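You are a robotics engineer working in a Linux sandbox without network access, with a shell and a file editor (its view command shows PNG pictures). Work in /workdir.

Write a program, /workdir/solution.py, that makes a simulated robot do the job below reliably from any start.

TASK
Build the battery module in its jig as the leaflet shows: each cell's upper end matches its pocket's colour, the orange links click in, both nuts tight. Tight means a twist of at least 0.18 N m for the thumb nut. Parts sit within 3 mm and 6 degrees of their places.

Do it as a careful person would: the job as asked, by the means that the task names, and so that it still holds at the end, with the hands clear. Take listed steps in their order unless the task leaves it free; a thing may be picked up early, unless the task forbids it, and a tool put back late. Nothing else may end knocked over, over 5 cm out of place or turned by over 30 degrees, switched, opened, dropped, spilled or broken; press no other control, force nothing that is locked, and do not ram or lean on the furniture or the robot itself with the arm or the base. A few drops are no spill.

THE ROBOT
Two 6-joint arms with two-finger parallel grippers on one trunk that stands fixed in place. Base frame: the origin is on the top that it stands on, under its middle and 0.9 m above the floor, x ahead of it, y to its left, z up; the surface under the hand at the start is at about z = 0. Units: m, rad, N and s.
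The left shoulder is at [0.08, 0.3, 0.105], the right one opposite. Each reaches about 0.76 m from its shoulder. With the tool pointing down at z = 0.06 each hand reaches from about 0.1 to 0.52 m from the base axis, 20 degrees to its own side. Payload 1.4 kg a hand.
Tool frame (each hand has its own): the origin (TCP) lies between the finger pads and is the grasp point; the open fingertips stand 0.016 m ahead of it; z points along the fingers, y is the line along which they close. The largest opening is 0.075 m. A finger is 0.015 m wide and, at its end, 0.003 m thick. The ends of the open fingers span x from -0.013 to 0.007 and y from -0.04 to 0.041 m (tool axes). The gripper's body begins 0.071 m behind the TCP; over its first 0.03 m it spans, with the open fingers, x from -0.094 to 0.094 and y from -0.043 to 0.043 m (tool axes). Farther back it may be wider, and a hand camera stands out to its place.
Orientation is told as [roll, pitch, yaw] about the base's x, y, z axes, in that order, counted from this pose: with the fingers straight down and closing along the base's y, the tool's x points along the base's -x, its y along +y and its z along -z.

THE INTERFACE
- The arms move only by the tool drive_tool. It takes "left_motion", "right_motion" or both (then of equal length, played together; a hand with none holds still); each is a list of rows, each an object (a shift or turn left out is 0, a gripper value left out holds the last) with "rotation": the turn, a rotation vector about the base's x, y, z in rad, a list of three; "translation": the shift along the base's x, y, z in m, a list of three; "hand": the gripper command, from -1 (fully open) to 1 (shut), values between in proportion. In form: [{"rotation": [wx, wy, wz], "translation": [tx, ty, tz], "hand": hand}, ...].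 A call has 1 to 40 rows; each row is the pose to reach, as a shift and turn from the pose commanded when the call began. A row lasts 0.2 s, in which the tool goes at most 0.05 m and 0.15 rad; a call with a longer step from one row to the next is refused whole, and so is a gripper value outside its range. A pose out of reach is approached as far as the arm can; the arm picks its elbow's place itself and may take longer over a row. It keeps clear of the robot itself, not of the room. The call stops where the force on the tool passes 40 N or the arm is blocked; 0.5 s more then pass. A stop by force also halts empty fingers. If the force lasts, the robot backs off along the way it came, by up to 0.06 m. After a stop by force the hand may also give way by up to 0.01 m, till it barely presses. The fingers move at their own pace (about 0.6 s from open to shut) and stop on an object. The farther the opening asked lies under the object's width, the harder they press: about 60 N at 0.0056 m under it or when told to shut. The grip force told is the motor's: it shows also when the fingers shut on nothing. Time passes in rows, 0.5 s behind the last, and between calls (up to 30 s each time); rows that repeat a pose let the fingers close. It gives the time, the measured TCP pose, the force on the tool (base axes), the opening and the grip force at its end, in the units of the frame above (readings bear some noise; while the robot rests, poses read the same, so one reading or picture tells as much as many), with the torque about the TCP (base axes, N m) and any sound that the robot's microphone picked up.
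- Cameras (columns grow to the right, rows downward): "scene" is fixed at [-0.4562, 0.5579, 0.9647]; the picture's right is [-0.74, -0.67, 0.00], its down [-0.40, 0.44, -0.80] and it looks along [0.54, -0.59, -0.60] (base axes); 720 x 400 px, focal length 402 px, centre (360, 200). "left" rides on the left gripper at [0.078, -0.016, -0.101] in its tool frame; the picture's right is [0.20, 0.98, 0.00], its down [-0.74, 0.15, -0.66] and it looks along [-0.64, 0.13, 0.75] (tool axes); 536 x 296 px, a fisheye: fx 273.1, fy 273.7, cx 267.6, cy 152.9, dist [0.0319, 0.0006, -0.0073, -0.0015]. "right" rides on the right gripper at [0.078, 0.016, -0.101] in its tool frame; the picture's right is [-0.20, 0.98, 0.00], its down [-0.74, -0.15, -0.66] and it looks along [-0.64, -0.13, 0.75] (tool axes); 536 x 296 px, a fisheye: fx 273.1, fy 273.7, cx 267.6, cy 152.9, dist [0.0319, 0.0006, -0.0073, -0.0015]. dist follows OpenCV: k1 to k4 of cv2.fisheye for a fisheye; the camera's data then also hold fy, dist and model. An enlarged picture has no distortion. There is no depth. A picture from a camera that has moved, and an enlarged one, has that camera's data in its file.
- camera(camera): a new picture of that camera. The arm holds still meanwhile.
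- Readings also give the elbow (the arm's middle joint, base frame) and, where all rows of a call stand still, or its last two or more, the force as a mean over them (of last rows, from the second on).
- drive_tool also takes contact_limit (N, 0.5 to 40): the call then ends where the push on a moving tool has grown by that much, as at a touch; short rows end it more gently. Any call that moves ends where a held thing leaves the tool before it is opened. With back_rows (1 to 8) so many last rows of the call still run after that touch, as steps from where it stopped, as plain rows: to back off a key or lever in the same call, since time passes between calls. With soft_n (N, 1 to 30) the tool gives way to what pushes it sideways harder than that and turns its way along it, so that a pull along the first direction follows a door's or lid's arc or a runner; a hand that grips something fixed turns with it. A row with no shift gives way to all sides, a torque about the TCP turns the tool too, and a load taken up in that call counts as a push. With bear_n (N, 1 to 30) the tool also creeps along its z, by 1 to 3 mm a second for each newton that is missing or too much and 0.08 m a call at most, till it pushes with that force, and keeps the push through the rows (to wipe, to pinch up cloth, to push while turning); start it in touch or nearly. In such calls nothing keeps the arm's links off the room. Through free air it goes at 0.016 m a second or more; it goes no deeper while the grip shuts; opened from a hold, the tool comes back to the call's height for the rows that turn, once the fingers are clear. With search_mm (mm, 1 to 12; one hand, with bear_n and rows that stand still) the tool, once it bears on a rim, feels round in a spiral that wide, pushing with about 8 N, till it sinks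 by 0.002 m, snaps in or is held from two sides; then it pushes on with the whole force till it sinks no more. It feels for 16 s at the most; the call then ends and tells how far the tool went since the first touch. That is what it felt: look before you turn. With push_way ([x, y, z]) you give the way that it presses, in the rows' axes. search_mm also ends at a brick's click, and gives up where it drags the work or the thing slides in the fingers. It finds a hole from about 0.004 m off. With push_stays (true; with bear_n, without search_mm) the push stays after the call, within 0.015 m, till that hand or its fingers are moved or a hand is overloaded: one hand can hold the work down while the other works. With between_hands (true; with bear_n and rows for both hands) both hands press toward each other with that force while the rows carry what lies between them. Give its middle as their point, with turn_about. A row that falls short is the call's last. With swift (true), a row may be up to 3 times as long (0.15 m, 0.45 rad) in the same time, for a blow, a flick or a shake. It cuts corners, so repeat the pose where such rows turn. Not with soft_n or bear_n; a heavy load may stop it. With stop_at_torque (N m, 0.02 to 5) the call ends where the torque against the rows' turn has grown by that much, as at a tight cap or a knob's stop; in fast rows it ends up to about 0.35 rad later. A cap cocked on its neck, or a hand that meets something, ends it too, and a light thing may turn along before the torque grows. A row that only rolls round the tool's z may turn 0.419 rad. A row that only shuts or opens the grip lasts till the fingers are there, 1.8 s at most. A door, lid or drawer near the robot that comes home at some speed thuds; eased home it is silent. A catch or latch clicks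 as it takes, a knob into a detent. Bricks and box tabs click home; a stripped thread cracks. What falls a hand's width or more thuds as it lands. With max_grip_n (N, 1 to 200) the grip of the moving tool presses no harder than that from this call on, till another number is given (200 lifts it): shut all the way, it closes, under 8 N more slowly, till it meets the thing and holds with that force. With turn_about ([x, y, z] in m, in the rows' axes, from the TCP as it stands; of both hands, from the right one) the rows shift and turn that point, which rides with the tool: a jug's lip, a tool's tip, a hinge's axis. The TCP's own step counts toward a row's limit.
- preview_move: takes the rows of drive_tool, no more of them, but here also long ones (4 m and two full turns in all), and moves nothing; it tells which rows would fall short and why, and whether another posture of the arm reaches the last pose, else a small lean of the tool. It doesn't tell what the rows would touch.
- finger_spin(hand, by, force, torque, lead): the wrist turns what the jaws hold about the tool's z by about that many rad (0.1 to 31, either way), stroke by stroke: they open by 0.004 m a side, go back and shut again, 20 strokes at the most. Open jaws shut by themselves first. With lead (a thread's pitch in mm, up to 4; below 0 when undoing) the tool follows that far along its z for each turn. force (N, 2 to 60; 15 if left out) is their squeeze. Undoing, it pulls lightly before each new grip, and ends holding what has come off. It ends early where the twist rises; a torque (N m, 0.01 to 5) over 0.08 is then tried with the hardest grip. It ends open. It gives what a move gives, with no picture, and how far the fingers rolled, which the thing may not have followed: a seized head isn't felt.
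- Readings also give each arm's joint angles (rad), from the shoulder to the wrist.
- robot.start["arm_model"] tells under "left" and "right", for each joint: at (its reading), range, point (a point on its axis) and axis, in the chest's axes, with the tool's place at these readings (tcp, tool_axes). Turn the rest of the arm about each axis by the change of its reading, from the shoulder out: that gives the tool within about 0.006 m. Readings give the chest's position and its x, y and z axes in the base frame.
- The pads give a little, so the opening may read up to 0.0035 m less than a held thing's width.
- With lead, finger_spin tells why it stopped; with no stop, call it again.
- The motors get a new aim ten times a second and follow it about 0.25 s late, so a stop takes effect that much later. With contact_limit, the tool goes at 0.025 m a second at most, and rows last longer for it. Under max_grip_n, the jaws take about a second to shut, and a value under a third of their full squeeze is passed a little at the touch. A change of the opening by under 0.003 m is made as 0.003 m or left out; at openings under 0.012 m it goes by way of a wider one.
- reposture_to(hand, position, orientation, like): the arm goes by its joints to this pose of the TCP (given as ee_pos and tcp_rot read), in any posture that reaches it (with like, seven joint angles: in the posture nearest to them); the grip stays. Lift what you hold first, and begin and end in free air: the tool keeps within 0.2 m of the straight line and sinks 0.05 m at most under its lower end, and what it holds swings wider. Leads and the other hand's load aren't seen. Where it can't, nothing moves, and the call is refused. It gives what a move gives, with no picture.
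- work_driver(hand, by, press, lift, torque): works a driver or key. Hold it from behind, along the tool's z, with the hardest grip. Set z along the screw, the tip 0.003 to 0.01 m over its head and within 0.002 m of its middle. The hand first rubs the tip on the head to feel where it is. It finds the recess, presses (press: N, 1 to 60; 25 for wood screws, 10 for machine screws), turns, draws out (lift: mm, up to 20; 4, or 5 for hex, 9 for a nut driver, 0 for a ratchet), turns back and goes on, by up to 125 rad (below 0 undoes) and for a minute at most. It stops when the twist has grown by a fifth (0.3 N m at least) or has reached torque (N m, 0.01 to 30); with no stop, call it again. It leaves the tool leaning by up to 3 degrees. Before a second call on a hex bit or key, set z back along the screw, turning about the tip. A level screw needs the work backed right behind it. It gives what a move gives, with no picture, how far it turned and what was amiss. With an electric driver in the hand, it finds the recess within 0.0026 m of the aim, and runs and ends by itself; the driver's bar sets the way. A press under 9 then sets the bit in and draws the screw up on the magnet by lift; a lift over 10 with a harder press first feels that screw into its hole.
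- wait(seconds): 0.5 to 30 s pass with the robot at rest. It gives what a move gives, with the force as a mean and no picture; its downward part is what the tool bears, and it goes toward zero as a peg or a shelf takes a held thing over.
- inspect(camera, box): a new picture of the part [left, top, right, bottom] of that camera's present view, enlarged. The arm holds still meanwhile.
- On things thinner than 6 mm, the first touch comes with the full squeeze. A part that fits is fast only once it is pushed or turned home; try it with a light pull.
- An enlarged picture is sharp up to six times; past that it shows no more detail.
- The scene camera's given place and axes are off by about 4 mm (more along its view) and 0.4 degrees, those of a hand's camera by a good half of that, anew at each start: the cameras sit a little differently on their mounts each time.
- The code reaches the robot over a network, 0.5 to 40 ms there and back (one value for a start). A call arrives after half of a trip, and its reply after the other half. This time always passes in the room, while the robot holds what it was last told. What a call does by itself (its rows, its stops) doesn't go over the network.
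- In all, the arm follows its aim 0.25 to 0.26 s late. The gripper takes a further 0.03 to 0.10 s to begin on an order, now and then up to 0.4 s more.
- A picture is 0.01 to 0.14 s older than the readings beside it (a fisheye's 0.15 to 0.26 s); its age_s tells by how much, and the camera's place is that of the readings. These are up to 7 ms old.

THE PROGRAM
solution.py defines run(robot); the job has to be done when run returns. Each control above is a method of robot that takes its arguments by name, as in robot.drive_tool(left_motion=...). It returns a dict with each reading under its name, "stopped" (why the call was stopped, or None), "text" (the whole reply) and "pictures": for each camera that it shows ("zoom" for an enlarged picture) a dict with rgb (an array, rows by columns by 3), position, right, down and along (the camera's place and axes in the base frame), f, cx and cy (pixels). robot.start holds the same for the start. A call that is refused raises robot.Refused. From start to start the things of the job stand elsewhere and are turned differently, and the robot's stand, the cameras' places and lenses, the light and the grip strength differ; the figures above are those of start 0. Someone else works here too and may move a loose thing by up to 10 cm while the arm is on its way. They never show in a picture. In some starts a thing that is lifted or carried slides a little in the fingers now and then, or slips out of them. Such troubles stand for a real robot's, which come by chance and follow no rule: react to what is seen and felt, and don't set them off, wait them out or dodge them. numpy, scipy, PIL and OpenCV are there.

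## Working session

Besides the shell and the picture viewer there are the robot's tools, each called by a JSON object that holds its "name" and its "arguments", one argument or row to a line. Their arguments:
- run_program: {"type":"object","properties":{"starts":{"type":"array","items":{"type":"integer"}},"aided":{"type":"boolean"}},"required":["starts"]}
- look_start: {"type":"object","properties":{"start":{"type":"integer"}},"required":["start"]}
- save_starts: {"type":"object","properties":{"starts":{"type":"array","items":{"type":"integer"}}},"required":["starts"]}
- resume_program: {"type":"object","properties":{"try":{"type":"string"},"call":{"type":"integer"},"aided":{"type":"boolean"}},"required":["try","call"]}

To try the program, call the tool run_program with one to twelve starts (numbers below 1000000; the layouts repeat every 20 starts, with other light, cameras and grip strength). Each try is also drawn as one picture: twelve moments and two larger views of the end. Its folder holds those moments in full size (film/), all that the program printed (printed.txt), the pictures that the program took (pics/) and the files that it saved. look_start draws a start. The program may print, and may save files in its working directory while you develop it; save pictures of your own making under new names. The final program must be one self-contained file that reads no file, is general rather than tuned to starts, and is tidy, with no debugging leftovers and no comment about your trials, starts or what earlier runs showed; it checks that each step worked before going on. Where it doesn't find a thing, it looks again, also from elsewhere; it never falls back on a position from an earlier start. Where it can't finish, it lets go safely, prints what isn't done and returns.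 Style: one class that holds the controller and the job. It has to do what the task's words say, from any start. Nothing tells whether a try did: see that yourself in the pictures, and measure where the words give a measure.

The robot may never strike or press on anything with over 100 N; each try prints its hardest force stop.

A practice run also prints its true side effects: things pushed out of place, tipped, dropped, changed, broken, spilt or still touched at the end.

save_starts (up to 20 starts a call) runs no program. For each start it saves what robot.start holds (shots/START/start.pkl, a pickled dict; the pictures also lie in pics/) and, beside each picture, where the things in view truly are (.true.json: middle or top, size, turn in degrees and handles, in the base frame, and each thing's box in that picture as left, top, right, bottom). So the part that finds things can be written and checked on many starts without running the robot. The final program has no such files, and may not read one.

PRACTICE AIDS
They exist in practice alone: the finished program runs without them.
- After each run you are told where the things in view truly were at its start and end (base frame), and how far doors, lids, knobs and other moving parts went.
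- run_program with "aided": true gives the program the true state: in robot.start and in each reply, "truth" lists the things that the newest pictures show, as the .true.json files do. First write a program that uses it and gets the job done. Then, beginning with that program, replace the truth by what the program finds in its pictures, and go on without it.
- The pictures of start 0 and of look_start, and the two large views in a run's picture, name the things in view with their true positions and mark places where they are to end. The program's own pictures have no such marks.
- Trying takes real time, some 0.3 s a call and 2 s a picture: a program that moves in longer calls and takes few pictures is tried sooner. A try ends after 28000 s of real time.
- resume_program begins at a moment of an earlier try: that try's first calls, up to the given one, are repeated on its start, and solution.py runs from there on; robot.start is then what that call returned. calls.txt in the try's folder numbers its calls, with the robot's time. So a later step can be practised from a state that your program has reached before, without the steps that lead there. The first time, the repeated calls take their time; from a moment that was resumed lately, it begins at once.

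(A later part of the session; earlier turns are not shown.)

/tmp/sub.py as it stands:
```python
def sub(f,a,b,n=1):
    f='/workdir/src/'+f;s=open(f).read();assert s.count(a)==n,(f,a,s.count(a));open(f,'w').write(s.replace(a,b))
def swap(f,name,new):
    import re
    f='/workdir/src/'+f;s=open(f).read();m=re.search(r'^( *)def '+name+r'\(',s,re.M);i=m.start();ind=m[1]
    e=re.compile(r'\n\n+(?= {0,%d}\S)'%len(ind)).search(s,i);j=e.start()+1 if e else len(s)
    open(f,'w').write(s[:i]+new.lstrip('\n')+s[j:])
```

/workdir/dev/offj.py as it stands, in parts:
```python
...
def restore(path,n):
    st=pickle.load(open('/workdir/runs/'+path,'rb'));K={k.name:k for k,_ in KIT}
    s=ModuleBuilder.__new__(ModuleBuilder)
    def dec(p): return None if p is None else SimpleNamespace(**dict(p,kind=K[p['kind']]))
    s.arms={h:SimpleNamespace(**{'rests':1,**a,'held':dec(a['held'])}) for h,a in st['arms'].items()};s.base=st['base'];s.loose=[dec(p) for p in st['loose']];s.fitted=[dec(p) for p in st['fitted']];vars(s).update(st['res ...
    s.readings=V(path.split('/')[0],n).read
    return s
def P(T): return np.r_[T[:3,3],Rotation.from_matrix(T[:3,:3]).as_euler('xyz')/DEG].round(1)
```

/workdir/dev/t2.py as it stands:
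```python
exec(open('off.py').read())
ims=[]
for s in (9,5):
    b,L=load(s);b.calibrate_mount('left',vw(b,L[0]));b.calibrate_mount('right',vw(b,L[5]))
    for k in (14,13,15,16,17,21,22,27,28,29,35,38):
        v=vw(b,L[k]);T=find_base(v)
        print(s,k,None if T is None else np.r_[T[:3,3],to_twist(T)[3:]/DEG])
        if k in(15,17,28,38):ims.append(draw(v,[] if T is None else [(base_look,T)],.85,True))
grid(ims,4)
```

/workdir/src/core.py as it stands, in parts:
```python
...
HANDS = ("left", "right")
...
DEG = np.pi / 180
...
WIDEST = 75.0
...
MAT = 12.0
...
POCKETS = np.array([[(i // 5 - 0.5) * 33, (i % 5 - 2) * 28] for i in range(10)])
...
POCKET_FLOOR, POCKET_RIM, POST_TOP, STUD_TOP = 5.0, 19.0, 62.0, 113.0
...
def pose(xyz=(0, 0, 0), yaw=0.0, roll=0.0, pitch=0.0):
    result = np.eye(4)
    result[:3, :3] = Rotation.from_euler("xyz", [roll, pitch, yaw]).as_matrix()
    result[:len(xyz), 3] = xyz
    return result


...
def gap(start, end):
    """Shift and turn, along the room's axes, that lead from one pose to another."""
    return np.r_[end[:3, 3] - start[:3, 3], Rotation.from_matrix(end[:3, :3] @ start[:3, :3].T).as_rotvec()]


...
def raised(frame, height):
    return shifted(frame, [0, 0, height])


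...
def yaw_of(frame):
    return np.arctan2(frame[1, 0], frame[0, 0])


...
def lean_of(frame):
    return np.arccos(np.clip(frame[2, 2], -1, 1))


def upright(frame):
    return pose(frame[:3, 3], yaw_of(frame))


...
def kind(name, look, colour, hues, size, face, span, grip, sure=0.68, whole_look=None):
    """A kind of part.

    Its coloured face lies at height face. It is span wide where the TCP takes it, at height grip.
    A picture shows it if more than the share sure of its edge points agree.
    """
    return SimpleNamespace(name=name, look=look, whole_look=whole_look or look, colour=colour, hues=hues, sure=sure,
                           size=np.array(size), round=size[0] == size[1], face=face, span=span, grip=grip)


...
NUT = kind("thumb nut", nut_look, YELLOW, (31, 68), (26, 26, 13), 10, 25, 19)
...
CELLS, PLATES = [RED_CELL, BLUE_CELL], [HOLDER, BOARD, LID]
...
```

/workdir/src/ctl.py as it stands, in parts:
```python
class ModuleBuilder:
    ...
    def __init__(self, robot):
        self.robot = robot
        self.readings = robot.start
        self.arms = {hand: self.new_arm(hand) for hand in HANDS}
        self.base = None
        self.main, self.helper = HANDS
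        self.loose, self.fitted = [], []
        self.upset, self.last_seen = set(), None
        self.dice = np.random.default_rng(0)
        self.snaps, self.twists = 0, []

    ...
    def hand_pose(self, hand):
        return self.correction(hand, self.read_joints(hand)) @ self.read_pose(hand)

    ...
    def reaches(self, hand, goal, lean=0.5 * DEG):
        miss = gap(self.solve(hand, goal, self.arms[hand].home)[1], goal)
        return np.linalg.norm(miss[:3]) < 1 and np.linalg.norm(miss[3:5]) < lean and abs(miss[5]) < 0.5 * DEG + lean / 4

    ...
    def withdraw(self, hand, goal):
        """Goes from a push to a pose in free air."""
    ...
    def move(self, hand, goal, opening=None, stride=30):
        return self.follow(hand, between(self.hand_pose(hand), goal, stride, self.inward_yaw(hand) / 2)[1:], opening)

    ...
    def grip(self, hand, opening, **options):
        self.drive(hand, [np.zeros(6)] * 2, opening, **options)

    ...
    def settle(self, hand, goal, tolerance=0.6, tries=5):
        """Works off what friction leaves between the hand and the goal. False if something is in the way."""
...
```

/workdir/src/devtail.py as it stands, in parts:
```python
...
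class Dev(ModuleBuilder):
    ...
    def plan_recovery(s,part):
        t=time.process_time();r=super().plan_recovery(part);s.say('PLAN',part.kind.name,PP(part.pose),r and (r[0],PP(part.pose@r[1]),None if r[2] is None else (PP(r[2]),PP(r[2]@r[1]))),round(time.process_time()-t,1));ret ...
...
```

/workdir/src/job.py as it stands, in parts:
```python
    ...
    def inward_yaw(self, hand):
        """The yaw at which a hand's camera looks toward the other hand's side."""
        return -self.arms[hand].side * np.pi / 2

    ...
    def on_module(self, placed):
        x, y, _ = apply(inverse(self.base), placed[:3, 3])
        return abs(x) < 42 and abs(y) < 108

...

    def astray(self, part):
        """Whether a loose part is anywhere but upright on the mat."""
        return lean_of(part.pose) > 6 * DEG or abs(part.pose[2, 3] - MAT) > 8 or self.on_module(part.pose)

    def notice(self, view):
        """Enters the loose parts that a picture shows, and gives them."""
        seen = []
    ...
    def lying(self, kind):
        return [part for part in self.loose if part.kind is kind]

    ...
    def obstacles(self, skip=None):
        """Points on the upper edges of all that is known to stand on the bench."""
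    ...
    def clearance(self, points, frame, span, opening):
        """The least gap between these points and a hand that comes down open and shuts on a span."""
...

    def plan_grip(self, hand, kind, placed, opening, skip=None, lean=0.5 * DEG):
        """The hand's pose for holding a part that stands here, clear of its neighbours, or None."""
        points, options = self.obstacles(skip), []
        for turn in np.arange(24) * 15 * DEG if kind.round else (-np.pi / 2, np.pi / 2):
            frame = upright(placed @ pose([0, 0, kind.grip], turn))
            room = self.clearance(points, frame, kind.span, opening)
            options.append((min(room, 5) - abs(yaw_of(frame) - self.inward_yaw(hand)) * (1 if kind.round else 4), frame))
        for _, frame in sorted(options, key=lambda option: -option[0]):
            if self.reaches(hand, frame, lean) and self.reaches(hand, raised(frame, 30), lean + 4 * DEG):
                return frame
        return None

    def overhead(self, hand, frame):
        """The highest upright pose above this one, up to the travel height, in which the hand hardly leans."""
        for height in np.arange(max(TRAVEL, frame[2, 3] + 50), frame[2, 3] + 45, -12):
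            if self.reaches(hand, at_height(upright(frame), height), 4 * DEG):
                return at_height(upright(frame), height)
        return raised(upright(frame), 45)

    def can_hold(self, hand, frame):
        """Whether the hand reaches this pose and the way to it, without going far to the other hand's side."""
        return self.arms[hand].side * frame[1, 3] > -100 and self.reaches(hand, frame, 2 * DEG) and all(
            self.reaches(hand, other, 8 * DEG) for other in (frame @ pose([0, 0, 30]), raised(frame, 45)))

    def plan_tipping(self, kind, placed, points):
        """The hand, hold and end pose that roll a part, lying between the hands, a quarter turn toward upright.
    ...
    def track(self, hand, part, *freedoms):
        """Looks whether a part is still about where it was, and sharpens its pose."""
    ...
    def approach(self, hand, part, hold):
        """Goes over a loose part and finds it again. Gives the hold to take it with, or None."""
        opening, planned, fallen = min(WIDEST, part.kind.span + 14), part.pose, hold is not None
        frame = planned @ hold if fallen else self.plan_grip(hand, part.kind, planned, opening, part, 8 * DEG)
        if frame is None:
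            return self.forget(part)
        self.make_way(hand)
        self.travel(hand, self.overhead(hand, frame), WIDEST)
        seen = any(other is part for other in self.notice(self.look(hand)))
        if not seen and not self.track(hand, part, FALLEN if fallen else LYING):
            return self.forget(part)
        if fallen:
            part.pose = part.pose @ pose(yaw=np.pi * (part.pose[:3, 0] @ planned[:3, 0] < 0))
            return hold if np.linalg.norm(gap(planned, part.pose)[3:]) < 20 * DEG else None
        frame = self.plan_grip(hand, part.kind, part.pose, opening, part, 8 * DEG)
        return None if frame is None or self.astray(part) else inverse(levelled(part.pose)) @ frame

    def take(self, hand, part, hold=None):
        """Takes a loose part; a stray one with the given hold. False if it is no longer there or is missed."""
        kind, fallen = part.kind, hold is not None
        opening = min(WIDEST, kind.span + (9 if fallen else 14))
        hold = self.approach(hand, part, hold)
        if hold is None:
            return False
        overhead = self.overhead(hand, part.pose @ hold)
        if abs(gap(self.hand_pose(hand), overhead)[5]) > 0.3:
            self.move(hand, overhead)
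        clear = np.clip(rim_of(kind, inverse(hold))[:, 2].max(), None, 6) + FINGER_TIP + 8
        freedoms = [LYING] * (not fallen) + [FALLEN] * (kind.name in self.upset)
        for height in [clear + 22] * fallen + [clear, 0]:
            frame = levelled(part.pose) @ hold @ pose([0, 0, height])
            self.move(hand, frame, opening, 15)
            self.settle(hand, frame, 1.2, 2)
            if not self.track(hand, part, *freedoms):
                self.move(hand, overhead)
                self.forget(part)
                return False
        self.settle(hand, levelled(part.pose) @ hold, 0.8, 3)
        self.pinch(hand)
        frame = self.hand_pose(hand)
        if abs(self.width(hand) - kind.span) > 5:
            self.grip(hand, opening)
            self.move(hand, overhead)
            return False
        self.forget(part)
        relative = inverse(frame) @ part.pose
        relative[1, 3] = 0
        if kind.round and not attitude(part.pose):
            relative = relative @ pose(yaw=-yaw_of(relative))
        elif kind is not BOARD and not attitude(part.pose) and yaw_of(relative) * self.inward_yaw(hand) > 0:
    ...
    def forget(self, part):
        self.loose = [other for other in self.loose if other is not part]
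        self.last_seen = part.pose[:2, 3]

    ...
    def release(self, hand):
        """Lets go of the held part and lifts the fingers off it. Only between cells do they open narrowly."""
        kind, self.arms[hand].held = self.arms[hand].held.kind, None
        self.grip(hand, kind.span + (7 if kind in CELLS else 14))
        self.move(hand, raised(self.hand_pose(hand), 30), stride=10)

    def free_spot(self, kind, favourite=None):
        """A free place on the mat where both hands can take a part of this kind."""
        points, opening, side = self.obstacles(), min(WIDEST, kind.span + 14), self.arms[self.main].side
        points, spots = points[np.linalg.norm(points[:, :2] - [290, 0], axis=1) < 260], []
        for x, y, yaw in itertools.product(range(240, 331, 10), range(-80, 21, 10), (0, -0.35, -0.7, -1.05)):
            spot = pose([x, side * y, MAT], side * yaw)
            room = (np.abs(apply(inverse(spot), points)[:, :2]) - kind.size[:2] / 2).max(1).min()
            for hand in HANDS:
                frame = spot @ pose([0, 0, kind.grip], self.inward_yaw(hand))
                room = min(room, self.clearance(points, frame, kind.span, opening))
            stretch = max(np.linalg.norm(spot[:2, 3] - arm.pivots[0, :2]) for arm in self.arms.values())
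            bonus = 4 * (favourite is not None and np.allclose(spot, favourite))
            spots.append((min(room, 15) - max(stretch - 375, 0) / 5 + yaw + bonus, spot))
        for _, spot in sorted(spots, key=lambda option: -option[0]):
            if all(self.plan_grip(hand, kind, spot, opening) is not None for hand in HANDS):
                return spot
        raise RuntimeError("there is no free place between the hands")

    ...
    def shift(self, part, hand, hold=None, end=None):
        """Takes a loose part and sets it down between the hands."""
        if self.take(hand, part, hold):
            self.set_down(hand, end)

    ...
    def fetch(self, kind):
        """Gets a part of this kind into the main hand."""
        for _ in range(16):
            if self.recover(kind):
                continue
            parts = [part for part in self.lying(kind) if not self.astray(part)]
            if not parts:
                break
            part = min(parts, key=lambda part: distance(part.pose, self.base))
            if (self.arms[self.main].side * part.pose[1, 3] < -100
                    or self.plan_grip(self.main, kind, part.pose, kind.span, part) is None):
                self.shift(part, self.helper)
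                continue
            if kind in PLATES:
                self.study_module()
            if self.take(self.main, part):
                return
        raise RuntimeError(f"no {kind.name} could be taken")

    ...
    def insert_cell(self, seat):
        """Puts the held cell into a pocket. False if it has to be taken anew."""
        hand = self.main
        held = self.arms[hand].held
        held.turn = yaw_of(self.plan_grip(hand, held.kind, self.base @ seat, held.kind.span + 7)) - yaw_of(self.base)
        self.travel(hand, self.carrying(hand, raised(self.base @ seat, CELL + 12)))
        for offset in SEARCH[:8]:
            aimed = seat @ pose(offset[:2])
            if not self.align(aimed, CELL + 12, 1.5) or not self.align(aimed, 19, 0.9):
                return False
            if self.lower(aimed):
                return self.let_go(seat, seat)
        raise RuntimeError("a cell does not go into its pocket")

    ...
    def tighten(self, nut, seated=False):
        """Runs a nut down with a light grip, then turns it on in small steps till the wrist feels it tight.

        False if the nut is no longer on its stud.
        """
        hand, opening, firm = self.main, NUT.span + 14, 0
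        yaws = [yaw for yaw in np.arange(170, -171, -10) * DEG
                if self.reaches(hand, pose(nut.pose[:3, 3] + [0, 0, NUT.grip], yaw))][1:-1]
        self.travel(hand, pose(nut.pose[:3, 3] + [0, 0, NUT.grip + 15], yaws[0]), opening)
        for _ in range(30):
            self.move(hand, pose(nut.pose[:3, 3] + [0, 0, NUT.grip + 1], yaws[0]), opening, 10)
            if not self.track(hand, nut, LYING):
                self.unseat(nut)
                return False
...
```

View /tmp/a.png

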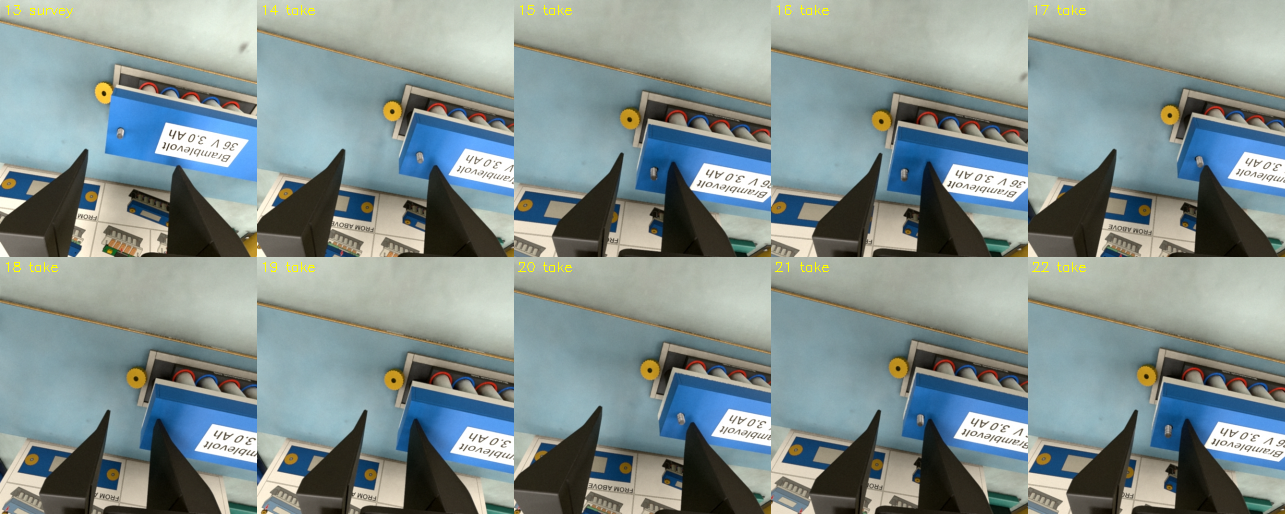

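```bash
cd /workdir; ls runs | tail -12; cat dev/ev.sh dev/sum.sh dev/seg.sh; sed -n 1,110p runs/033_start31/dev.txt | cut -c1-200
```

```text
027_start114
027_start115
027_start116
027_start117
027_start118
027_start119
028_start117
029_start31
030_start31
031_start31
032_start31
033_start31
#!/bin/bash
grep -E "SABOT|DROPPED|ASTRAY|PLAN|FAILED|Error|<< take False|let_go False|LOWER False|CHECKPOINT" /workdir/runs/$1*/dev.txt | sed -E 's/ [a-z]{3}\(-?[0-9]+,-?[0-9]+,-?[0-9]+\)( |$)/ /g;s/ [a-z]{3}\(-?[0-9]+,-?[0-9]+,-?[0-9]+\)( |$)/ /g' | cut -c1-${2:-190}
#!/bin/bash
for d in /workdir/runs/$1*; do echo "== $(basename $d): $(tail -1 $d/dev.txt | cut -c1-100) $(grep -c '<< take False' $d/dev.txt) failed takes"; grep -E "${2:-Error|thud|crack|left the|stopped|force on|False}" $d/dev.txt | sed -E 's/slack \[[^]]*\] \[[^]]*\] //; s/ +/ /g; s/\[ /[/g; s/ \]/]/g' | cut -c1-${3:-200} | head -${4:-12}; done
#!/bin/bash
# seg.sh RUN firstcall lastcall [width]
awk -v a=$2 -v b=$3 '/^\[[0-9]+ t/{n=substr($1,2)+0; if(n>=a&&n<=b)print}' /workdir/runs/$1/dev.txt | awk '{g=($4=="fit"&&$5=="gauge"); if(!(g&&p))print; p=g}' | sed -E 's/slack \[[^]]*\] \[[^]]*\] //; s/ +/ /g; s/\[ /[/g; s/ \]/]/g; s/^\[([0-9]+) t[0-9]+ (p[0-9]+)\]/\1 \2/' | cut -c1-${4:-150}
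[687 t896 p0] >> shift thumb nut right
[687 t896 p0] >> take right thumb nut 
[688 t897 p0]     l 3 [270.5 127.1 159.5] [  0.5  -0.1 -89.8] slack [-1.   1.2 -3.4] [0.4 0.5 0. ] F [-1.7, 1.7, -1.2]  w 67.2 0.0   
[689 t900 p0]     l 10 [251.6 318.7 170.2] [  3.   -2.  -45.1] slack [-1.5  1.2 -2.3] [-0.4  0.3  0. ] F [1.2, -1.3, 0.7]  w 67.2 0.1   
[690 t902 p0]     r 10 [ 239.2 -136.8  168.4] [ 0.1 -0.2 92.5] slack [ 1.4 -1.9 -0.5] [-0.2 -0.1 -0.2] F [-0.3, -1.0, 0.1]  w 74.9 0.1   
[691 t902 p1] noticed thu(241,-185,1) thu(241,-138,0)
[692 t906 p1]     r 10 [ 242.  -135.9   50.6] [-0.1 -0.1 90.4] slack [-1.2 -1.8 -1.7] [-0.1  0.1 -0.4] F [-1.0, 0.0, 1.0]  w 38.1 0.1   
[693 t906 p1]     r 2 [ 240.1 -138.8   47.7] [ 0.1  0.2 89.9] slack [-0.4 -0.7 -0.4] [ 0.1 -0.  -0.2] F [-2.5, -2.2, -0.4]  w 38.1 0.0   
[694 t907 p1]     r 2 [ 241.2 -137.6   48.5] [ 0.   0.1 90.1] slack [-0.8 -0.7 -0. ] [ 0.2 -0.1 -0.3] F [-1.9, 0.2, 1.8]  w 38.1 0.0   
[695 t907 p2]   fit track 68 1.0 d [-0.2  2.6 -0.8] [-0.   0.  -4.6]
[696 t909 p2]     r 4 [ 241.2 -133.3   33.1] [-0.1 -0.1 86.1] slack [-0.6 -1.8 -2.6] [-0.1  0.2 -0.6] F [-0.6, -1.0, 0.8]  w 38.1 0.1   
[697 t910 p2]     r 2 [ 240.7 -135.3   29.7] [ 0.1  0.2 85.3] slack [-0.7 -1.6 -1.7] [ 0.1 -0.  -0.5] F [-0.9, -1.0, 0.6]  w 38.1 0.1   
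[698 t910 p3]   fit track 68 1.0 d [-0.3  1.2 -0.7] [-0.  0.  0.]
[699 t911 p3]     r 2 [ 240.  -134.8   29.7] [ 0.1  0.2 85.2] slack [-0.5 -0.7 -1.5] [ 0.3 -0.2 -0.2] F [-0.1, -0.7, 0.0]  w 38.1 0.1   
[700 t912 p3]     r 2 [ 240.6 -134.2   28.7] [-0.1 -0.1 85.3] slack [-0.8 -0.4 -0.4] [ 0.2 -0.  -0. ] F [0.7, 1.5, -0.1]  w 38.1 0.1   
[701 t913 p3]     r 2 [ 239.5 -135.    28.9] [ 0.1  0.2 85.4] slack [-0.1  0.5  0.6] [ 0.3 -0.2 -0. ] F [-1.0, -0.1, -0.4]  w 38.1 0.0   
[702 t914 p3]     r 2 [ 239.6 -134.1   29.7] [ 0.   0.1 85.4] slack [-0.2 -0.4 -0.2] [ 0.2 -0.1 -0.1] F [0.5, 0.6, -0.1]  w 24.1 26.2 {'max_grip_n': 30}  
[703 t916 p3]     r 6 [ 239.5 -133.1   57.8] [ 0.1  0.2 85.4] slack [ 0.1 -1.   1.9] [ 0.2 -0.1 -0. ] F [-0.1, -0.2, -1.0]  w 24.1 26.2   
[703 t916 p3] << take True
[703 t916 p3] >> set_down right 
[703 t916 p3] SABOTAGE thumb nut 0 7
[705 t920 p3]     r 3 [ 240.8 -131.8   93.1] [ 0.5  0.7 85.4] slack [-0.3  0.1 -1.2] [ 0.3 -0.3 -0.1] F [0.4, -0.7, -1.3]  w 0.0 27.5   
[705 t920 p3] DROPPED {'thumb nut'} [ 241. -132.   93.]
[705 t920 p3] >> survey 
[706 t921 p3]     r 3 [ 240.9 -131.8  112.7] [ 0.6  0.9 85.5] slack [-0.1 -0.1 -0.9] [ 0.2 -0.1 -0.1] F [-0.4, 0.2, -0.8]  w 0.0 27.1   
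[707 t923 p3]     r 6 [ 257.8 -119.   168.6] [-0.1 -0.1 90.1] slack [-0.3 -1.4 -0.6] [-0.1  0.1 -0.1] F [-0.9, -1.8, -0.8]  w 74.9 0.1   
[708 t923 p4] noticed thu(242,-185,0) thu(241,-136,0)
[708 t923 p4] << survey 
[708 t923 p4] >> shift thumb nut right
[708 t923 p4] >> take right thumb nut 
[709 t926 p4]     r 3 [ 243.5 -135.4  168.2] [-0.  -0.1 90.1] slack [-2.3 -0.4 -0.2] [-0.1  0.  -0.1] F [0.9, 0.4, 1.4]  w 74.9 0.1   
[710 t926 p5] noticed thu(241,-135,0) thu(241,-185,0)
[711 t930 p5]     r 10 [ 240.7 -135.3   51.4] [-0.1 -0.1 90.1] slack [ 0.1 -0.2 -2.5] [-0.1  0.1 -0.1] F [0.4, -0.1, 0.5]  w 39.9 0.2   
[712 t930 p5]     r 2 [ 240.4 -136.2   48.4] [ 0.2  0.2 90.2] slack [ 0.5  0.5 -1.9] [ 0.1 -0.1 -0.3] F [0.1, 0.1, 0.2]  w 39.9 0.0   
[713 t930 p6]   fit track 68 1.0 d [-0.4  3.1 -1.4] [-0.   0.  -3.8]
[714 t932 p6]     r 4 [ 240.4 -131.6   30.3] [ 0.   0.1 86.5] slack [ 0.  -0.9 -0.3] [ 0.1 -0.  -0.3] F [0.5, 1.6, 0.4]  w 39.9 0.0   
[715 t932 p7]   fit track 68 1.0 d [-0.3  0.9 -0.5] [-0.  0.  0.]
[716 t933 p7]     r 2 [ 240.1 -131.7   30.3] [ 0.1  0.1 86.4] slack [ 0.3 -0.8 -0.3] [ 0.1 -0.2 -0.2] F [0.2, 0.5, 0.2]  w 24.1 28.2 {'max_grip_n': 30}  
[717 t935 p7]     r 6 [ 239.3 -132.5   58.6] [ 0.3  0.4 86.5] slack [0.8 0.8 1.7] [ 0.4 -0.3 -0.1] F [0.8, 0.3, -2.0]  w 24.1 28.1   
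[717 t935 p7] << take True
[717 t935 p7] >> set_down right 
[718 t936 p7]     r 3 [ 238.7 -133.3   64.8] [ 0.5  0.7 86.5] slack [0.6 0.8 2. ] [ 0.3 -0.2 -0. ] F [0.5, -0.5, -0.6]  w 24.1 28.5   
[719 t939 p7]     r 11 [259.4 -60.2 111.8] [ 0.4  0.2 30.1] slack [0.5 0.1 0.5] [-0.2 -0.2 -0.3] F [-0.8, -1.4, -0.5]  w 24.1 27.8   
[720 t939 p8]   fit gauge 46 0.84 d [ 0.6  0.2 -1.4] [-0.4  1.5  0. ]
[720 t939 p8] noticed thu(240,-183,0)
[721 t942 p8]     r 5 [258.5 -61.4  47.2] [-0.2 -1.3 29.9] slack [0.3 1.  0.8] [-0.  -0.1 -0. ] F [0.1, -0.3, -0.5]  w 24.1 27.9   
[722 t944 p8]     r 6 [259.6 -60.2  30.7] [-0.1 -1.5 29.9] slack [-0.8 -0.2 -1.7] [-0.2  0.  -0. ] F [0.1, -1.2, 1.3]  w 24.1 28.1   
[723 t944 p9]   fit gauge 55 1.0 d [-0.3 -0.   0.8] [ 0.4 -0.  -0. ]
[724 t945 p9]     r 2 [259.3 -60.7  30.5] [-0.1 -1.4 29.9] slack [-0.5  0.3 -1.4] [-0.1 -0.1 -0. ] F [-0.9, -0.6, 0.0]  w 39.2 0.0   
[725 t947 p9]     r 6 [258.6 -61.7  57.6] [-0.4 -0.8 29.9] slack [0.7 1.  2.9] [ 0.5 -0.3  0. ] F [0.7, 0.3, -0.9]  w 39.2 0.1   
[725 t947 p9] << set_down 
[725 t947 p9] << shift 
[725 t947 p9] >> take left thumb nut
[726 t948 p9]     r 4 [257.9 -63.2 103.7] [-0.4 -0.6 29.9] slack [0.8 1.4 2.5] [ 0.2 -0.2  0. ] F [0.6, -1.3, 0.2]  w 39.2 0.1   
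[727 t952 p9]     r 14 [ 250.8 -320.   169. ] [-0.9 -0.4 45. ] slack [-0.7  0.  -1. ] [ 0.2  0.1 -0. ] F [0.4, 0.9, 0.2]  w 39.2 0.1   
[728 t956 p9]     l 18 [260.  -56.4 109.2] [ -0.7  -2.9 -45.1] slack [ 0.4 -3.2 -0.9] [-0.   0.2  0. ] F [-0.3, 1.2, -0.7]  w 74.9 0.0   
[729 t956 p10] noticed thu(241,-186,0) thu(261,-65,-0)
[730 t959 p10]     l 7 [261.3 -64.9  50.7] [ -0.4  -0.3 -45. ] slack [-0.1  0.3 -2.2] [ 0.5 -0.1  0. ] F [1.0, 0.0, 0.7]  w 39.9 0.0   
[731 t960 p10]     l 2 [260.5 -65.   48.1] [ -0.1  -0.2 -45.1] slack [ 0.5  0.6 -1.9] [ 0.7 -0.   0.1] F [-0.5, 0.9, 1.0]  w 39.9 0.1   
[732 t960 p11]   fit track 68 1.0 d [-0.3  0.3  0.3] [0. 0. 0.]
[733 t962 p11]     l 4 [260.1 -64.4  30.8] [ -0.1  -0.1 -45.1] slack [0.7 0.1 0.4] [ 0.1 -0.   0.1] F [0.0, -0.7, -0.1]  w 39.9 0.1   
[734 t962 p12]   fit track 68 1.0 d [0.3 0.6 0.8] [0. 0. 0.]
[735 t962 p12]     l 2 [261.3 -63.4  31. ] [ -0.1   0.1 -44.9] slack [ 0.6 -0.2  1.4] [ 0.2 -0.2 -0. ] F [-2.0, 2.0, -0.4]  w 39.9 0.1   
[736 t964 p12]     l 2 [261.3 -64.5  32.6] [ -0.1  -0.2 -45. ] slack [ 0.5  0.8 -0.5] [ 0.3 -0.   0.2] F [-0.4, -0.6, 0.2]  w 24.1 27.1 {'max_grip_n': 30}  
[737 t966 p12]     l 6 [260.7 -65.3  59.5] [ -0.   0. -45.] slack [0.6 0.8 3. ] [-0. -0.  0.] F [-0.4, 0.6, -0.8]  w 24.1 27.5   
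[737 t966 p12] << take True
[737 t966 p12] >> thread
[738 t968 p12]     l 5 [259.9 -66.  121.3] [ -2.   -5.6 -45.1] slack [0.6 0.8 3.9] [-0.  -0.3  0.1] F [1.2, 0.4, -0.8]  w 24.1 27.5   
[738 t968 p12] SABOTAGE thumb nut 4 12
[740 t973 p12]     l 3 [271.7  42.3 180.9] [ -1.4  -8.5 -44.6] slack [-0.9  1.2  2.5] [ 0.1 -0.2 -0.1] F [0.7, -1.3, 0.4]  w 0.0 29.7   
[740 t973 p12] DROPPED {'thumb nut'} [272.  42. 181.]
[740 t973 p12] >> survey 
[741 t975 p12]     l 9 [289.6  35.5 167.9] [  3.4  -4.4 -90. ] slack [ 1.   0.2 -0.3] [ 0.1 -0.5 -0.1] F [-0.9, 2.0, -2.3]  w 74.9 0.1   
[742 t975 p13] noticed 
[743 t979 p13]     l 16 [278.4  61.6 166.7] [-2.7 -2.5 -0.2] slack [0.2 1.6 1.1] [-0.1 -0.   0.3] F [0.8, -0.9, 0.6]  w 74.9 0.1   
[744 t979 p14] noticed thu(268,15,-0)
[744 t979 p14] << survey 
[744 t979 p14] >> take left thumb nut
[745 t983 p14]     l 4 [268.2  15.8 156.4] [-2.9 -2.1  1. ] slack [-0.4 -1.1  0. ] [ 0.2  0.2 -0.3] F [-1.5, 1.1, 0.4]  w 74.9 0.0   
[746 t983 p15] noticed thu(267,14,0)
[747 t988 p15]     l 10 [262.4  32.8 130.8] [-2.2 -3.   0.1] slack [0. 0. 0.] [0. 0. 0.] F [0.1, 0.7, 0.9]  w 40.3 0.1  stopped in row 9 (left hand): the force on the tool passed its limit at 42 N (th
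[748 t988 p16]   fit track 65 0.96 d [ 2.  -4.9 -0.4] [0.  0.  0.9]
[749 t990 p16]     l 9 [257.6  36.6 129.4] [-1.5 -2.5 -0.1] slack [0. 0. 0.] [0. 0. 0.] F [0.4, 0.6, 3.2]  w 40.9 0.6  stopped in row 7 (left hand): the force on the tool passed its limit at 47 N (the
[750 t990 p17]   fit track 62 0.91 d [-2.5 -1.2 -0.3] [ 0.   0.  -1.5]
[751 t992 p17]     l 2 [256.3  43.7 129.2] [ 0.1 -2.1 -0.2] slack [ 1.3 -7.  -0.1] [-1.6 -0.4  0. ] F [0.3, 1.4, 4.7]  w 4.6 27.3 {'max_grip_n': 30}  
[752 t993 p17]     l 2 [255.   50.5 129.7] [ 1.7 -1.8 -0.3] slack [  2.6 -13.8  -0.8] [-3.1 -0.7  0.1] F [-0.5, 4.1, 4.0]  w 38.1 0.0   
[753 t994 p17]     l 4 [273.6  12.6 146.2] [-2.3 -2.   0.1] slack [-6.5  1.5  9.7] [-0.3  0.2 -0.1] F [1.4, 0.6, -0.1]  w 38.5 0.0   
[753 t994 p17] << take False
[753 t994 p17] >> take left thumb nut
[754 t996 p17]     l 3 [278.4   8.3 149.4] [-3.3 -3.   0.6] slack [-4.8  4.3  7.3] [ 0.3  0.4 -0.4] F [-2.7, 1.4, -1.2]  w 38.5 0.0   
[755 t997 p17]     l 3 [272.7   1.8 149.5] [-3.7 -2.8 -0.2] slack [-6.2  6.   7.1] [ 0.7  0.6 -0.3] F [-0.3, 0.1, -0.5]  w 74.5 0.0   
[756 t998 p17]     l 3 [272.4   1.7 157.2] [-4.  -2.8 -0.2] slack [ 0.3  0.1 -0.6] [ 0.2  0.  -0. ] F [-0.7, 1.4, -1.4]  w 74.5 0.0   
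[757 t999 p17]     l 3 [266.    6.4 154.9] [-3.2 -1.8 -0.3] slack [0.4 1.4 1.4] [ 0.2 -0.4 -0.3] F [3.0, -1.5, 1.5]  w 74.5 0.1   
[758 t999 p18] noticed thu(267,14,0)
[759 t1004 p18]     l 10 [261.7  18.6 133. ] [-5.8 -3.1 -1.2] slack [0. 0. 0.] [0. 0. 0.] F [0.3, -0.7, 3.3]  w 39.5 0.2  stopped in row 10 (left hand): the force on the tool passed its limit at 40 N 
[760 t1004 p19]   fit track 64 0.94 d [-0.2 -0.1 -0.2] [0. 0. 0.]
[761 t1006 p19]     l 9 [259.   19.  133.6] [-6.7 -3.5 -1.3] slack [0. 0. 0.] [0. 0. 0.] F [0.5, -0.6, 2.9]  w 39.5 0.1  stopped in row 7 (left hand): the force on the tool passed its limit at 45 N (t
[762 t1006 p20]   fit track 65 0.96 d [ 0.5 -0.1 -0.2] [ 0.  0. -0.]
[763 t1008 p20]     l 2 [259.9  20.1 124.7] [-5.4 -3.4 -1.2] slack [-0.9 -1.2  8.7] [-1.4 -0.  -0.1] F [0.2, -0.2, 0.1]  w 0.0 10.8 {'max_grip_n': 30}  
[764 t1009 p20]     l 2 [262.   11.4 126.2] [-7.5 -3.8 -0.9] slack [-3.   7.4  7.6] [ 0.7  0.4 -0.3] F [-1.0, 1.0, -0.8]  w 38.8 0.2   
[765 t1011 p20]     l 4 [268.3  12.8 148.1] [-1.8 -2.1  0.2] slack [-1.7  1.   7.7] [-0.8  0.3 -0.2] F [-0.9, 1.2, -0.8]  w 38.8 0.0   
[765 t1011 p20] << take False
[765 t1011 p20] >> take left thumb nut
[766 t1012 p20]     l 3 [269.8  12.2 148.6] [-1.6 -2.6  0.5] slack [-1.5  0.6  7.8] [-1.  -0.  -0.3] F [-0.2, 2.1, -0.5]  w 38.8 0.1   
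[767 t1013 p20]     l 3 [268.6  12.1 147.8] [-1.6 -2.2  0.1] slack [-1.7  1.4  8.5] [-1.2  0.3 -0.1] F [4.4, -5.0, 2.5]  w 74.9 0.0   
[768 t1013 p21] noticed thu(267,14,-0)
[769 t1017 p21]     l 9 [263.4  30.5 143.8] [-3.8 -4.  -0. ] slack [0. 0. 0.] [0. 0. 0.] F [0.7, 0.6, 1.7]  w 39.9 0.0  stopped in row 8 (left hand): the force on the tool passed its limit at 48 N (th
[770 t1017 p22]   fit track 63 0.93 d [-2.4  1.8 -0.4] [0.  0.  0.8]
[771 t1019 p22]     l 10 [259.8  34.4 131.3] [-3.4 -3.4  0.1] slack [0. 0. 0.] [0. 0. 0.] F [1.3, 0.9, 1.9]  w 39.9 0.0  stopped in row 8 (left hand): the force on the tool passed its limit at 44 N (t
[772 t1019 p23]   fit track 59 0.87 d [ 2.6 -4.  -0.4] [0.  0.  1.3]
```

```bash
cd /workdir; cp -r src dev/src_033; cat /tmp/sub.py; cat dev/offj.py; cat /tmp/t2.py
```

```text
def sub(f,a,b,n=1):
    f='/workdir/src/'+f;s=open(f).read();assert s.count(a)==n,(f,a,s.count(a));open(f,'w').write(s.replace(a,b))
def swap(f,name,new):
    import re
    f='/workdir/src/'+f;s=open(f).read();m=re.search(r'^( *)def '+name+r'\(',s,re.M);i=m.start();ind=m[1]
    e=re.compile(r'\n\n+(?= {0,%d}\S)'%len(ind)).search(s,i);j=e.start()+1 if e else len(s)
    open(f,'w').write(s[:i]+new.lstrip('\n')+s[j:])
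exec(open('/workdir/dev/off.py').read().replace("exec(open('/workdir/src/ctl.py').read())","exec(open('/workdir/src/ctl.py').read()+open('/workdir/src/job.py').read())"))
def restore(path,n):
    st=pickle.load(open('/workdir/runs/'+path,'rb'));K={k.name:k for k,_ in KIT}
    s=ModuleBuilder.__new__(ModuleBuilder)
    def dec(p): return None if p is None else SimpleNamespace(**dict(p,kind=K[p['kind']]))
    s.arms={h:SimpleNamespace(**{'rests':1,**a,'held':dec(a['held'])}) for h,a in st['arms'].items()};s.base=st['base'];s.loose=[dec(p) for p in st['loose']];s.fitted=[dec(p) for p in st['fitted']];vars(s).update(st['rest'])
    s.readings=V(path.split('/')[0],n).read
    return s
def P(T): return np.r_[T[:3,3],Rotation.from_matrix(T[:3,:3]).as_euler('xyz')/DEG].round(1)
exec(open('/workdir/dev/offj.py').read())
def prep(run,n):
    s=restore(run+'/ck_survey.pkl',n);s.upset={'red cell','link','thumb nut','lid'};s.last_seen=None;s.dice=np.random.default_rng(0);return s
def plan(s,p):
    t=time.time();r=s.plan_recovery(p);print('  ',p.kind.name,P(p.pose),'->',r and (r[0],P(p.pose@r[1]),None if r[2] is None else (P(r[2]),P(r[2]@r[1]))),round(time.time()-t,1));return r
def chain(s,p):
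    for i in range(4):
        r=plan(s,p);s.forget(p)
        if not r or r[2] is None: break
        x,y,_=apply(r[2],[0,0,p.kind.size[2]/2]);p=SimpleNamespace(kind=p.kind,pose=pose([x,y,MAT],yaw_of(r[2]))@resting(p.kind,attitude(r[2])))
        if not s.astray(p): break
if __name__=='__main__':
    s=prep('027_start117',29)
    s.loose=[p for p in s.loose if not(p.kind is RED_CELL and p.pose[1,3]<310)]
    for n in (29,54,55):
        seen=s.notice(V('027_start117',n));print(n,[(p.kind.name,P(p.pose)) for p in seen if s.astray(p)],[k.name for k in s.missing()])
    for p in list(filter(s.astray,s.loose)): chain(s,p)
    s=prep('025_start31',19);s.loose=[p for p in s.loose if p.kind is not RED_CELL]
    for n in (19,20,22,23,25): s.notice(V('026_start31',n))
    for p in list(filter(s.astray,s.loose)): print('stray');chain(s,p)
    s=prep('025_start31',19);s.loose=[p for p in s.loose if p.kind not in (LINK,NUT)]
    s.notice(V('026_start31',37))
    for p in list(filter(s.astray,s.loose)): print('stray');chain(s,p)
    s.loose=[p for p in s.loose if p.kind is not LID];s.notice(V('026_start31',45))
    for p in list(filter(s.astray,s.loose)): print('stray');chain(s,p)
```

```bash
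cd /workdir; cat > /tmp/e1.py <<'EOF'
exec(open('/tmp/sub.py').read())
swap('job.py','astray','''
    def astray(self, part):
        """Whether a loose part is anywhere but upright on the mat, with room for an upright hand."""
        return (lean_of(part.pose) > 6 * DEG or abs(part.pose[2, 3] - MAT) > 8 or self.on_module(part.pose)
                or self.taker(part) is None)
''')
swap('job.py','plan_grip','''
    def plan_grip(self, hand, kind, placed, opening, skip=None, lean=0.5 * DEG):
        """The hand's pose for holding a part that stands here, clear of its neighbours, or None."""
        points, options = self.obstacles(skip), []
        for turn in np.arange(24) * 15 * DEG if kind.round else (-np.pi / 2, np.pi / 2):
            frame = upright(placed @ pose([0, 0, kind.grip], turn))
            room = self.clearance(points, frame, kind.span, opening)
            if room > -4:
                options.append((min(room, 5) - abs(yaw_of(frame) - self.inward_yaw(hand)) * (1 if kind.round else 4), frame))
        for _, frame in sorted(options, key=lambda option: -option[0]):
            if self.reaches(hand, frame, lean) and self.reaches(hand, raised(frame, 30), lean + 4 * DEG):
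                return frame
        return None

    def plan_take(self, hand, part, lean=8 * DEG):
        """The hand's pose for taking a part from the mat, or None, also if that lies far on the other hand's side."""
        if self.arms[hand].side * part.pose[1, 3] < -100:
            return None
        return self.plan_grip(hand, part.kind, part.pose, part.kind.opening, part, lean)

    def taker(self, part):
        """The hand that can take a part from the mat, the nearer one if both can, or None."""
        hands = sorted(HANDS, key=lambda hand: -self.arms[hand].side * part.pose[1, 3])
        return next((hand for hand in hands if self.plan_take(hand, part) is not None), None)
''')
sub('job.py','''        opening, planned, fallen = min(WIDEST, part.kind.span + 14), part.pose, hold is not None
        frame = planned @ hold if fallen else self.plan_grip(hand, part.kind, planned, opening, part, 8 * DEG)
        if frame is None:
            return self.forget(part)
''','''        planned, fallen = part.pose, hold is not None
        frame = planned @ hold if fallen else self.plan_take(hand, part)
        if frame is None:
            return self.forget(part)
''')
sub('job.py','''        frame = self.plan_grip(hand, part.kind, part.pose, opening, part, 8 * DEG)
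        return None if frame is None or self.astray(part)''','''        frame = self.plan_take(hand, part)
        return None if frame is None or self.astray(part)''')
sub('job.py','''        opening = min(WIDEST, kind.span + (9 if fallen else 14))
''','''        opening = kind.span + 9 if fallen else kind.opening
''')
sub('job.py','''            self.settle(hand, frame, 1.2, 2)
            if not self.track(hand, part, *freedoms):
                self.move(hand, overhead)
                self.forget(part)
                return False
''','''            self.settle(hand, frame, 1.2, 2)
            blocked = np.linalg.norm(gap(self.hand_pose(hand), frame)[:3]) > 7
            if blocked or not self.track(hand, part, *freedoms):
                self.withdraw(hand, overhead)
                self.forget(part)
                self.snags += blocked
                if self.snags > 3:
                    raise RuntimeError(f"something keeps the hand from the {kind.name}")
                return False
''')
sub('job.py','''        self.grip(hand, kind.span + (7 if kind in CELLS else 14))
''','''        self.grip(hand, kind.span + 7 if kind in CELLS else kind.opening)
''')
sub('job.py','''        points, opening, side = self.obstacles(), min(WIDEST, kind.span + 14), self.arms[self.main].side
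''','''        points, side = self.obstacles(), self.arms[self.main].side
''')
sub('job.py','self.clearance(points, frame, kind.span, opening))\n','self.clearance(points, frame, kind.span, kind.opening))\n')
sub('job.py','self.plan_grip(hand, kind, spot, opening) is not None','self.plan_grip(hand, kind, spot, kind.opening) is not None')
sub('job.py','''            if (self.arms[self.main].side * part.pose[1, 3] < -100
                    or self.plan_grip(self.main, kind, part.pose, kind.span, part) is None):
                self.shift(part, self.helper)
''','''            if self.plan_take(self.main, part, 0.5 * DEG) is None:
                self.shift(part, self.taker(part))
''')
sub('job.py','''        held.turn = yaw_of(self.plan_grip(hand, held.kind, self.base @ seat, held.kind.span + 7)) - yaw_of(self.base)
''','''        frame = self.plan_grip(hand, held.kind, self.base @ seat, held.kind.span + 7)
        if frame is None:
            raise RuntimeError("there is no room for the fingers at a pocket")
        held.turn = yaw_of(frame) - yaw_of(self.base)
''')
sub('job.py','hand, opening, firm = self.main, NUT.span + 14, 0','hand, opening, firm = self.main, NUT.opening, 0')
sub('core.py','''size=np.array(size), round=size[0] == size[1], face=face, span=span, grip=grip)''','''size=np.array(size), round=size[0] == size[1], face=face, span=span, opening=span + 14, grip=grip)''')
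sub('ctl.py','self.snaps, self.twists = 0, []','self.snaps, self.snags, self.twists = 0, 0, []')
EOF
python3 /tmp/e1.py; cd src; ./mk.sh job.py devtail.py x2.py; ls ../runs/027_start114 | head -30; ls ../runs/025_start31
```

```text
calls.txt
ck_fit_board.pkl
ck_fit_cells.pkl
ck_fit_holder.pkl
ck_fit_lid.pkl
ck_fit_links.pkl
ck_fit_nuts.pkl
ck_survey.pkl
dev.txt
film
film.png
fits.pkl
pics
printed.txt
solution.py
v
calls.txt
ck_fit_board.pkl
ck_fit_cells.pkl
ck_fit_holder.pkl
ck_fit_lid.pkl
ck_fit_links.pkl
ck_fit_nuts.pkl
ck_survey.pkl
dev.txt
film
film.png
fits.pkl
pics
printed.txt
solution.py
v
```

```bash
cd /workdir; cat > /tmp/t20.py <<'EOF'
exec(open('/workdir/dev/offj.py').read())
import glob
def best(s,kind,placed,opening,skip):
    pts=s.obstacles(skip)
    return max(s.clearance(pts,upright(placed@pose([0,0,kind.grip],t)),kind.span,opening) for t in (np.arange(24)*15*DEG if kind.round else (-np.pi/2,np.pi/2)))
for run in sorted(glob.glob('/workdir/runs/027*')):
    run=run.split('/')[-1]
    for ck in ('survey','fit_cells','fit_holder','fit_links','fit_board','fit_lid'):
        try: s=restore(run+f'/ck_{ck}.pkl',20)
        except FileNotFoundError: continue
        s.upset=set();t=time.time()
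        rooms={}
        for p in s.loose: rooms.setdefault(p.kind.name,[]).append(best(s,p.kind,p.pose,p.kind.opening,p))
        t=time.time();bad=[(p.kind.name,P(p.pose)[:3]) for p in s.loose if s.astray(p)];t=time.time()-t
        print(run,ck,{k[:5]:round(min(v),1) for k,v in rooms.items()},bad,round(t,2))
        if ck=='survey':
            out=[]
            for index in (0,2,4,6,8,1,3,5,7,9):
                k=CELLS[index%2];seat=pose([*POCKETS[index],POCKET_FLOOR])
                s.loose.remove(next(p for p in s.loose if p.kind is k)) if False else s.forget(s.lying(k)[0])
                f=s.plan_grip(s.main,k,s.base@seat,25)
                out.append((round(s.clearance(s.obstacles(),f,18,25),1),round(yaw_of(f)/DEG)))
                s.fitted.append(SimpleNamespace(kind=k,seat=seat,pose=s.base@seat))
            print('   ',out)
s=restore('025_start31/ck_fit_lid.pkl',20);s.dice=np.random.default_rng(0)
for xy in [(268,15),(268,5),(268,-5),(240,10),(205,100),(205,160),(335,100),(335,160),(268,255)]:
    p=SimpleNamespace(kind=NUT,pose=pose([*xy,MAT]));s.loose=[p]
    r=s.astray(p) and s.plan_recovery(p)
    print(xy,s.astray(p),s.taker(p),r and (r[0],P(p.pose@r[1])))
print(P(s.base))
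EOF
python3 /tmp/t20.py
```

```text
027_start114 survey {'red c': np.float64(5.1), 'blue ': np.float64(5.1), 'prote': np.float64(7.7), 'upper': np.float64(10.0), 'link': np.float64(11.3), 'lid': np.float64(4.3), 'thumb': np.float64(11.1)} [] 0.22
    [(np.float64(4.7), -60), (np.float64(17.8), -90), (np.float64(10.8), -90), (np.float64(12.0), -45), (np.float64(5.8), -90), (np.float64(0.3), 0), (np.float64(2.3), -90), (np.float64(0.9), -120), (np.float64(2.3), -90), (np.float64(2.3), -90)]
027_start114 fit_cells {'prote': np.float64(21.6), 'upper': np.float64(6.8), 'link': np.float64(11.3), 'lid': np.float64(5.8), 'thumb': np.float64(11.1)} [] 0.1
027_start114 fit_holder {'prote': np.float64(21.1), 'link': np.float64(11.3), 'lid': np.float64(3.8), 'thumb': np.float64(11.1)} [] 0.09
027_start114 fit_links {'prote': np.float64(20.0), 'lid': np.float64(5.1), 'thumb': np.float64(18.7)} [] 0.04
027_start114 fit_board {'lid': np.float64(3.4), 'thumb': np.float64(18.7)} [] 0.03
027_start114 fit_lid {'thumb': np.float64(27.6)} [] 0.03
027_start115 survey {'red c': np.float64(5.4), 'blue ': np.float64(5.5), 'prote': np.float64(7.1), 'upper': np.float64(9.8), 'link': np.float64(11.0), 'lid': np.float64(5.8), 'thumb': np.float64(11.6)} [] 0.23
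    [(np.float64(4.7), -60), (np.float64(17.8), -90), (np.float64(10.8), -90), (np.float64(12.0), -45), (np.float64(5.8), -90), (np.float64(0.3), 0), (np.float64(2.3), -90), (np.float64(0.9), -120), (np.float64(2.3), -90), (np.float64(2.3), -90)]
027_start115 fit_cells {'prote': np.float64(18.2), 'upper': np.float64(9.5), 'link': np.float64(11.0), 'lid': np.float64(7.4), 'thumb': np.float64(11.6)} [] 0.09
027_start115 fit_holder {'prote': np.float64(18.9), 'link': np.float64(11.0), 'lid': np.float64(6.1), 'thumb': np.float64(11.6)} [] 0.09
027_start116 survey {'red c': np.float64(5.5), 'blue ': np.float64(5.5), 'prote': np.float64(8.3), 'upper': np.float64(9.9), 'link': np.float64(11.4), 'lid': np.float64(2.0), 'thumb': np.float64(10.6)} [] 0.23
    [(np.float64(4.7), -60), (np.float64(17.8), -90), (np.float64(10.8), -90), (np.float64(12.0), -45), (np.float64(5.8), -90), (np.float64(0.3), 0), (np.float64(2.3), -90), (np.float64(0.9), -120), (np.float64(2.3), -90), (np.float64(2.3), -90)]
027_start116 fit_cells {'prote': np.float64(17.5), 'upper': np.float64(8.8), 'link': np.float64(11.4), 'lid': np.float64(4.2), 'thumb': np.float64(10.6)} [] 0.1
027_start116 fit_holder {'prote': np.float64(17.6), 'link': np.float64(11.4), 'lid': np.float64(1.3), 'thumb': np.float64(10.6)} [] 0.09
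027_start116 fit_links {'prote': np.float64(16.0), 'lid': np.float64(2.2), 'thumb': np.float64(29.8)} [] 0.04
027_start116 fit_board {'lid': np.float64(2.5), 'thumb': np.float64(29.8)} [] 0.03
027_start116 fit_lid {'thumb': np.float64(27.7)} [] 0.02
027_start117 survey {'red c': np.float64(5.4), 'blue ': np.float64(5.3), 'prote': np.float64(7.8), 'upper': np.float64(9.8), 'link': np.float64(11.7), 'thumb': np.float64(10.9), 'lid': np.float64(2.9)} [] 0.22
    [(np.float64(4.7), -59), (np.float64(17.8), -89), (np.float64(10.8), -89), (np.float64(12.0), -44), (np.float64(5.8), -89), (np.float64(0.3), 1), (np.float64(2.3), -89), (np.float64(0.9), -119), (np.float64(2.3), -89), (np.float64(2.3), -89)]
027_start118 survey {'red c': np.float64(5.3), 'blue ': np.float64(5.4), 'prote': np.float64(8.2), 'upper': np.float64(9.5), 'link': np.float64(11.4), 'lid': np.float64(-0.1), 'thumb': np.float64(11.2)} [] 0.23
    [(np.float64(4.7), -60), (np.float64(17.8), -90), (np.float64(10.8), -90), (np.float64(12.0), -45), (np.float64(5.8), -90), (np.float64(0.3), 0), (np.float64(2.3), -90), (np.float64(0.9), -120), (np.float64(2.3), -90), (np.float64(2.3), -90)]
027_start118 fit_cells {'prote': np.float64(20.1), 'upper': np.float64(8.0), 'link': np.float64(11.4), 'lid': np.float64(2.3), 'thumb': np.float64(11.2)} [] 0.1
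027_start118 fit_holder {'prote': np.float64(20.3), 'link': np.float64(11.4), 'lid': np.float64(-0.2), 'thumb': np.float64(11.2)} [] 0.09
027_start118 fit_links {'prote': np.float64(18.6), 'lid': np.float64(-0.0), 'thumb': np.float64(31.1)} [] 0.05
027_start118 fit_board {'lid': np.float64(0.1), 'thumb': np.float64(31.1)} [] 0.03
027_start118 fit_lid {'thumb': np.float64(28.4)} [] 0.02
027_start119 survey {'red c': np.float64(5.4), 'blue ': np.float64(5.5), 'prote': np.float64(7.9), 'upper': np.float64(8.4), 'link': np.float64(11.0), 'thumb': np.float64(11.8), 'lid': np.float64(1.3)} [] 0.21
    [(np.float64(4.7), -60), (np.float64(17.8), -90), (np.float64(10.8), -90), (np.float64(12.0), -45), (np.float64(5.8), -90), (np.float64(0.3), 0), (np.float64(2.3), -90), (np.float64(0.9), -120), (np.float64(2.3), -90), (np.float64(2.3), -90)]
027_start119 fit_cells {'prote': np.float64(18.9), 'upper': np.float64(8.5), 'link': np.float64(11.0), 'thumb': np.float64(11.8), 'lid': np.float64(3.3)} [] 0.1
027_start119 fit_holder {'prote': np.float64(18.8), 'link': np.float64(11.0), 'thumb': np.float64(11.8), 'lid': np.float64(1.3)} [] 0.09
027_start119 fit_links {'prote': np.float64(18.4), 'thumb': np.float64(30.2), 'lid': np.float64(2.3)} [] 0.04
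027_start119 fit_board {'thumb': np.float64(30.2), 'lid': np.float64(0.8)} [] 0.03
027_start119 fit_lid {'thumb': np.float64(25.4)} [] 0.03
(268, 15) True None None
(268, 5) True None ('right', array([270.5,  -1.1,  29.9,   0. ,  30. , -67.5]))
(268, -5) True None ('right', array([268. , -11.6,  29.9,   0. , -30. ,  90. ]))
(240, 10) True None None
(205, 100) True None ('left', array([ 198.9,   97.5,   29.9,   -0. ,   30. , -157.5]))
(205, 160) True None ('left', array([ 198.9,  157.5,   29.9,   -0. ,   30. , -157.5]))
(335, 100) True None None
(335, 160) True None None
(268, 255) True None ('left', array([265.5, 261.1,  29.9,   0. ,  30. , 112.5]))
[269.4 127.6  12.7  -0.2  -0.1   0.3]
```

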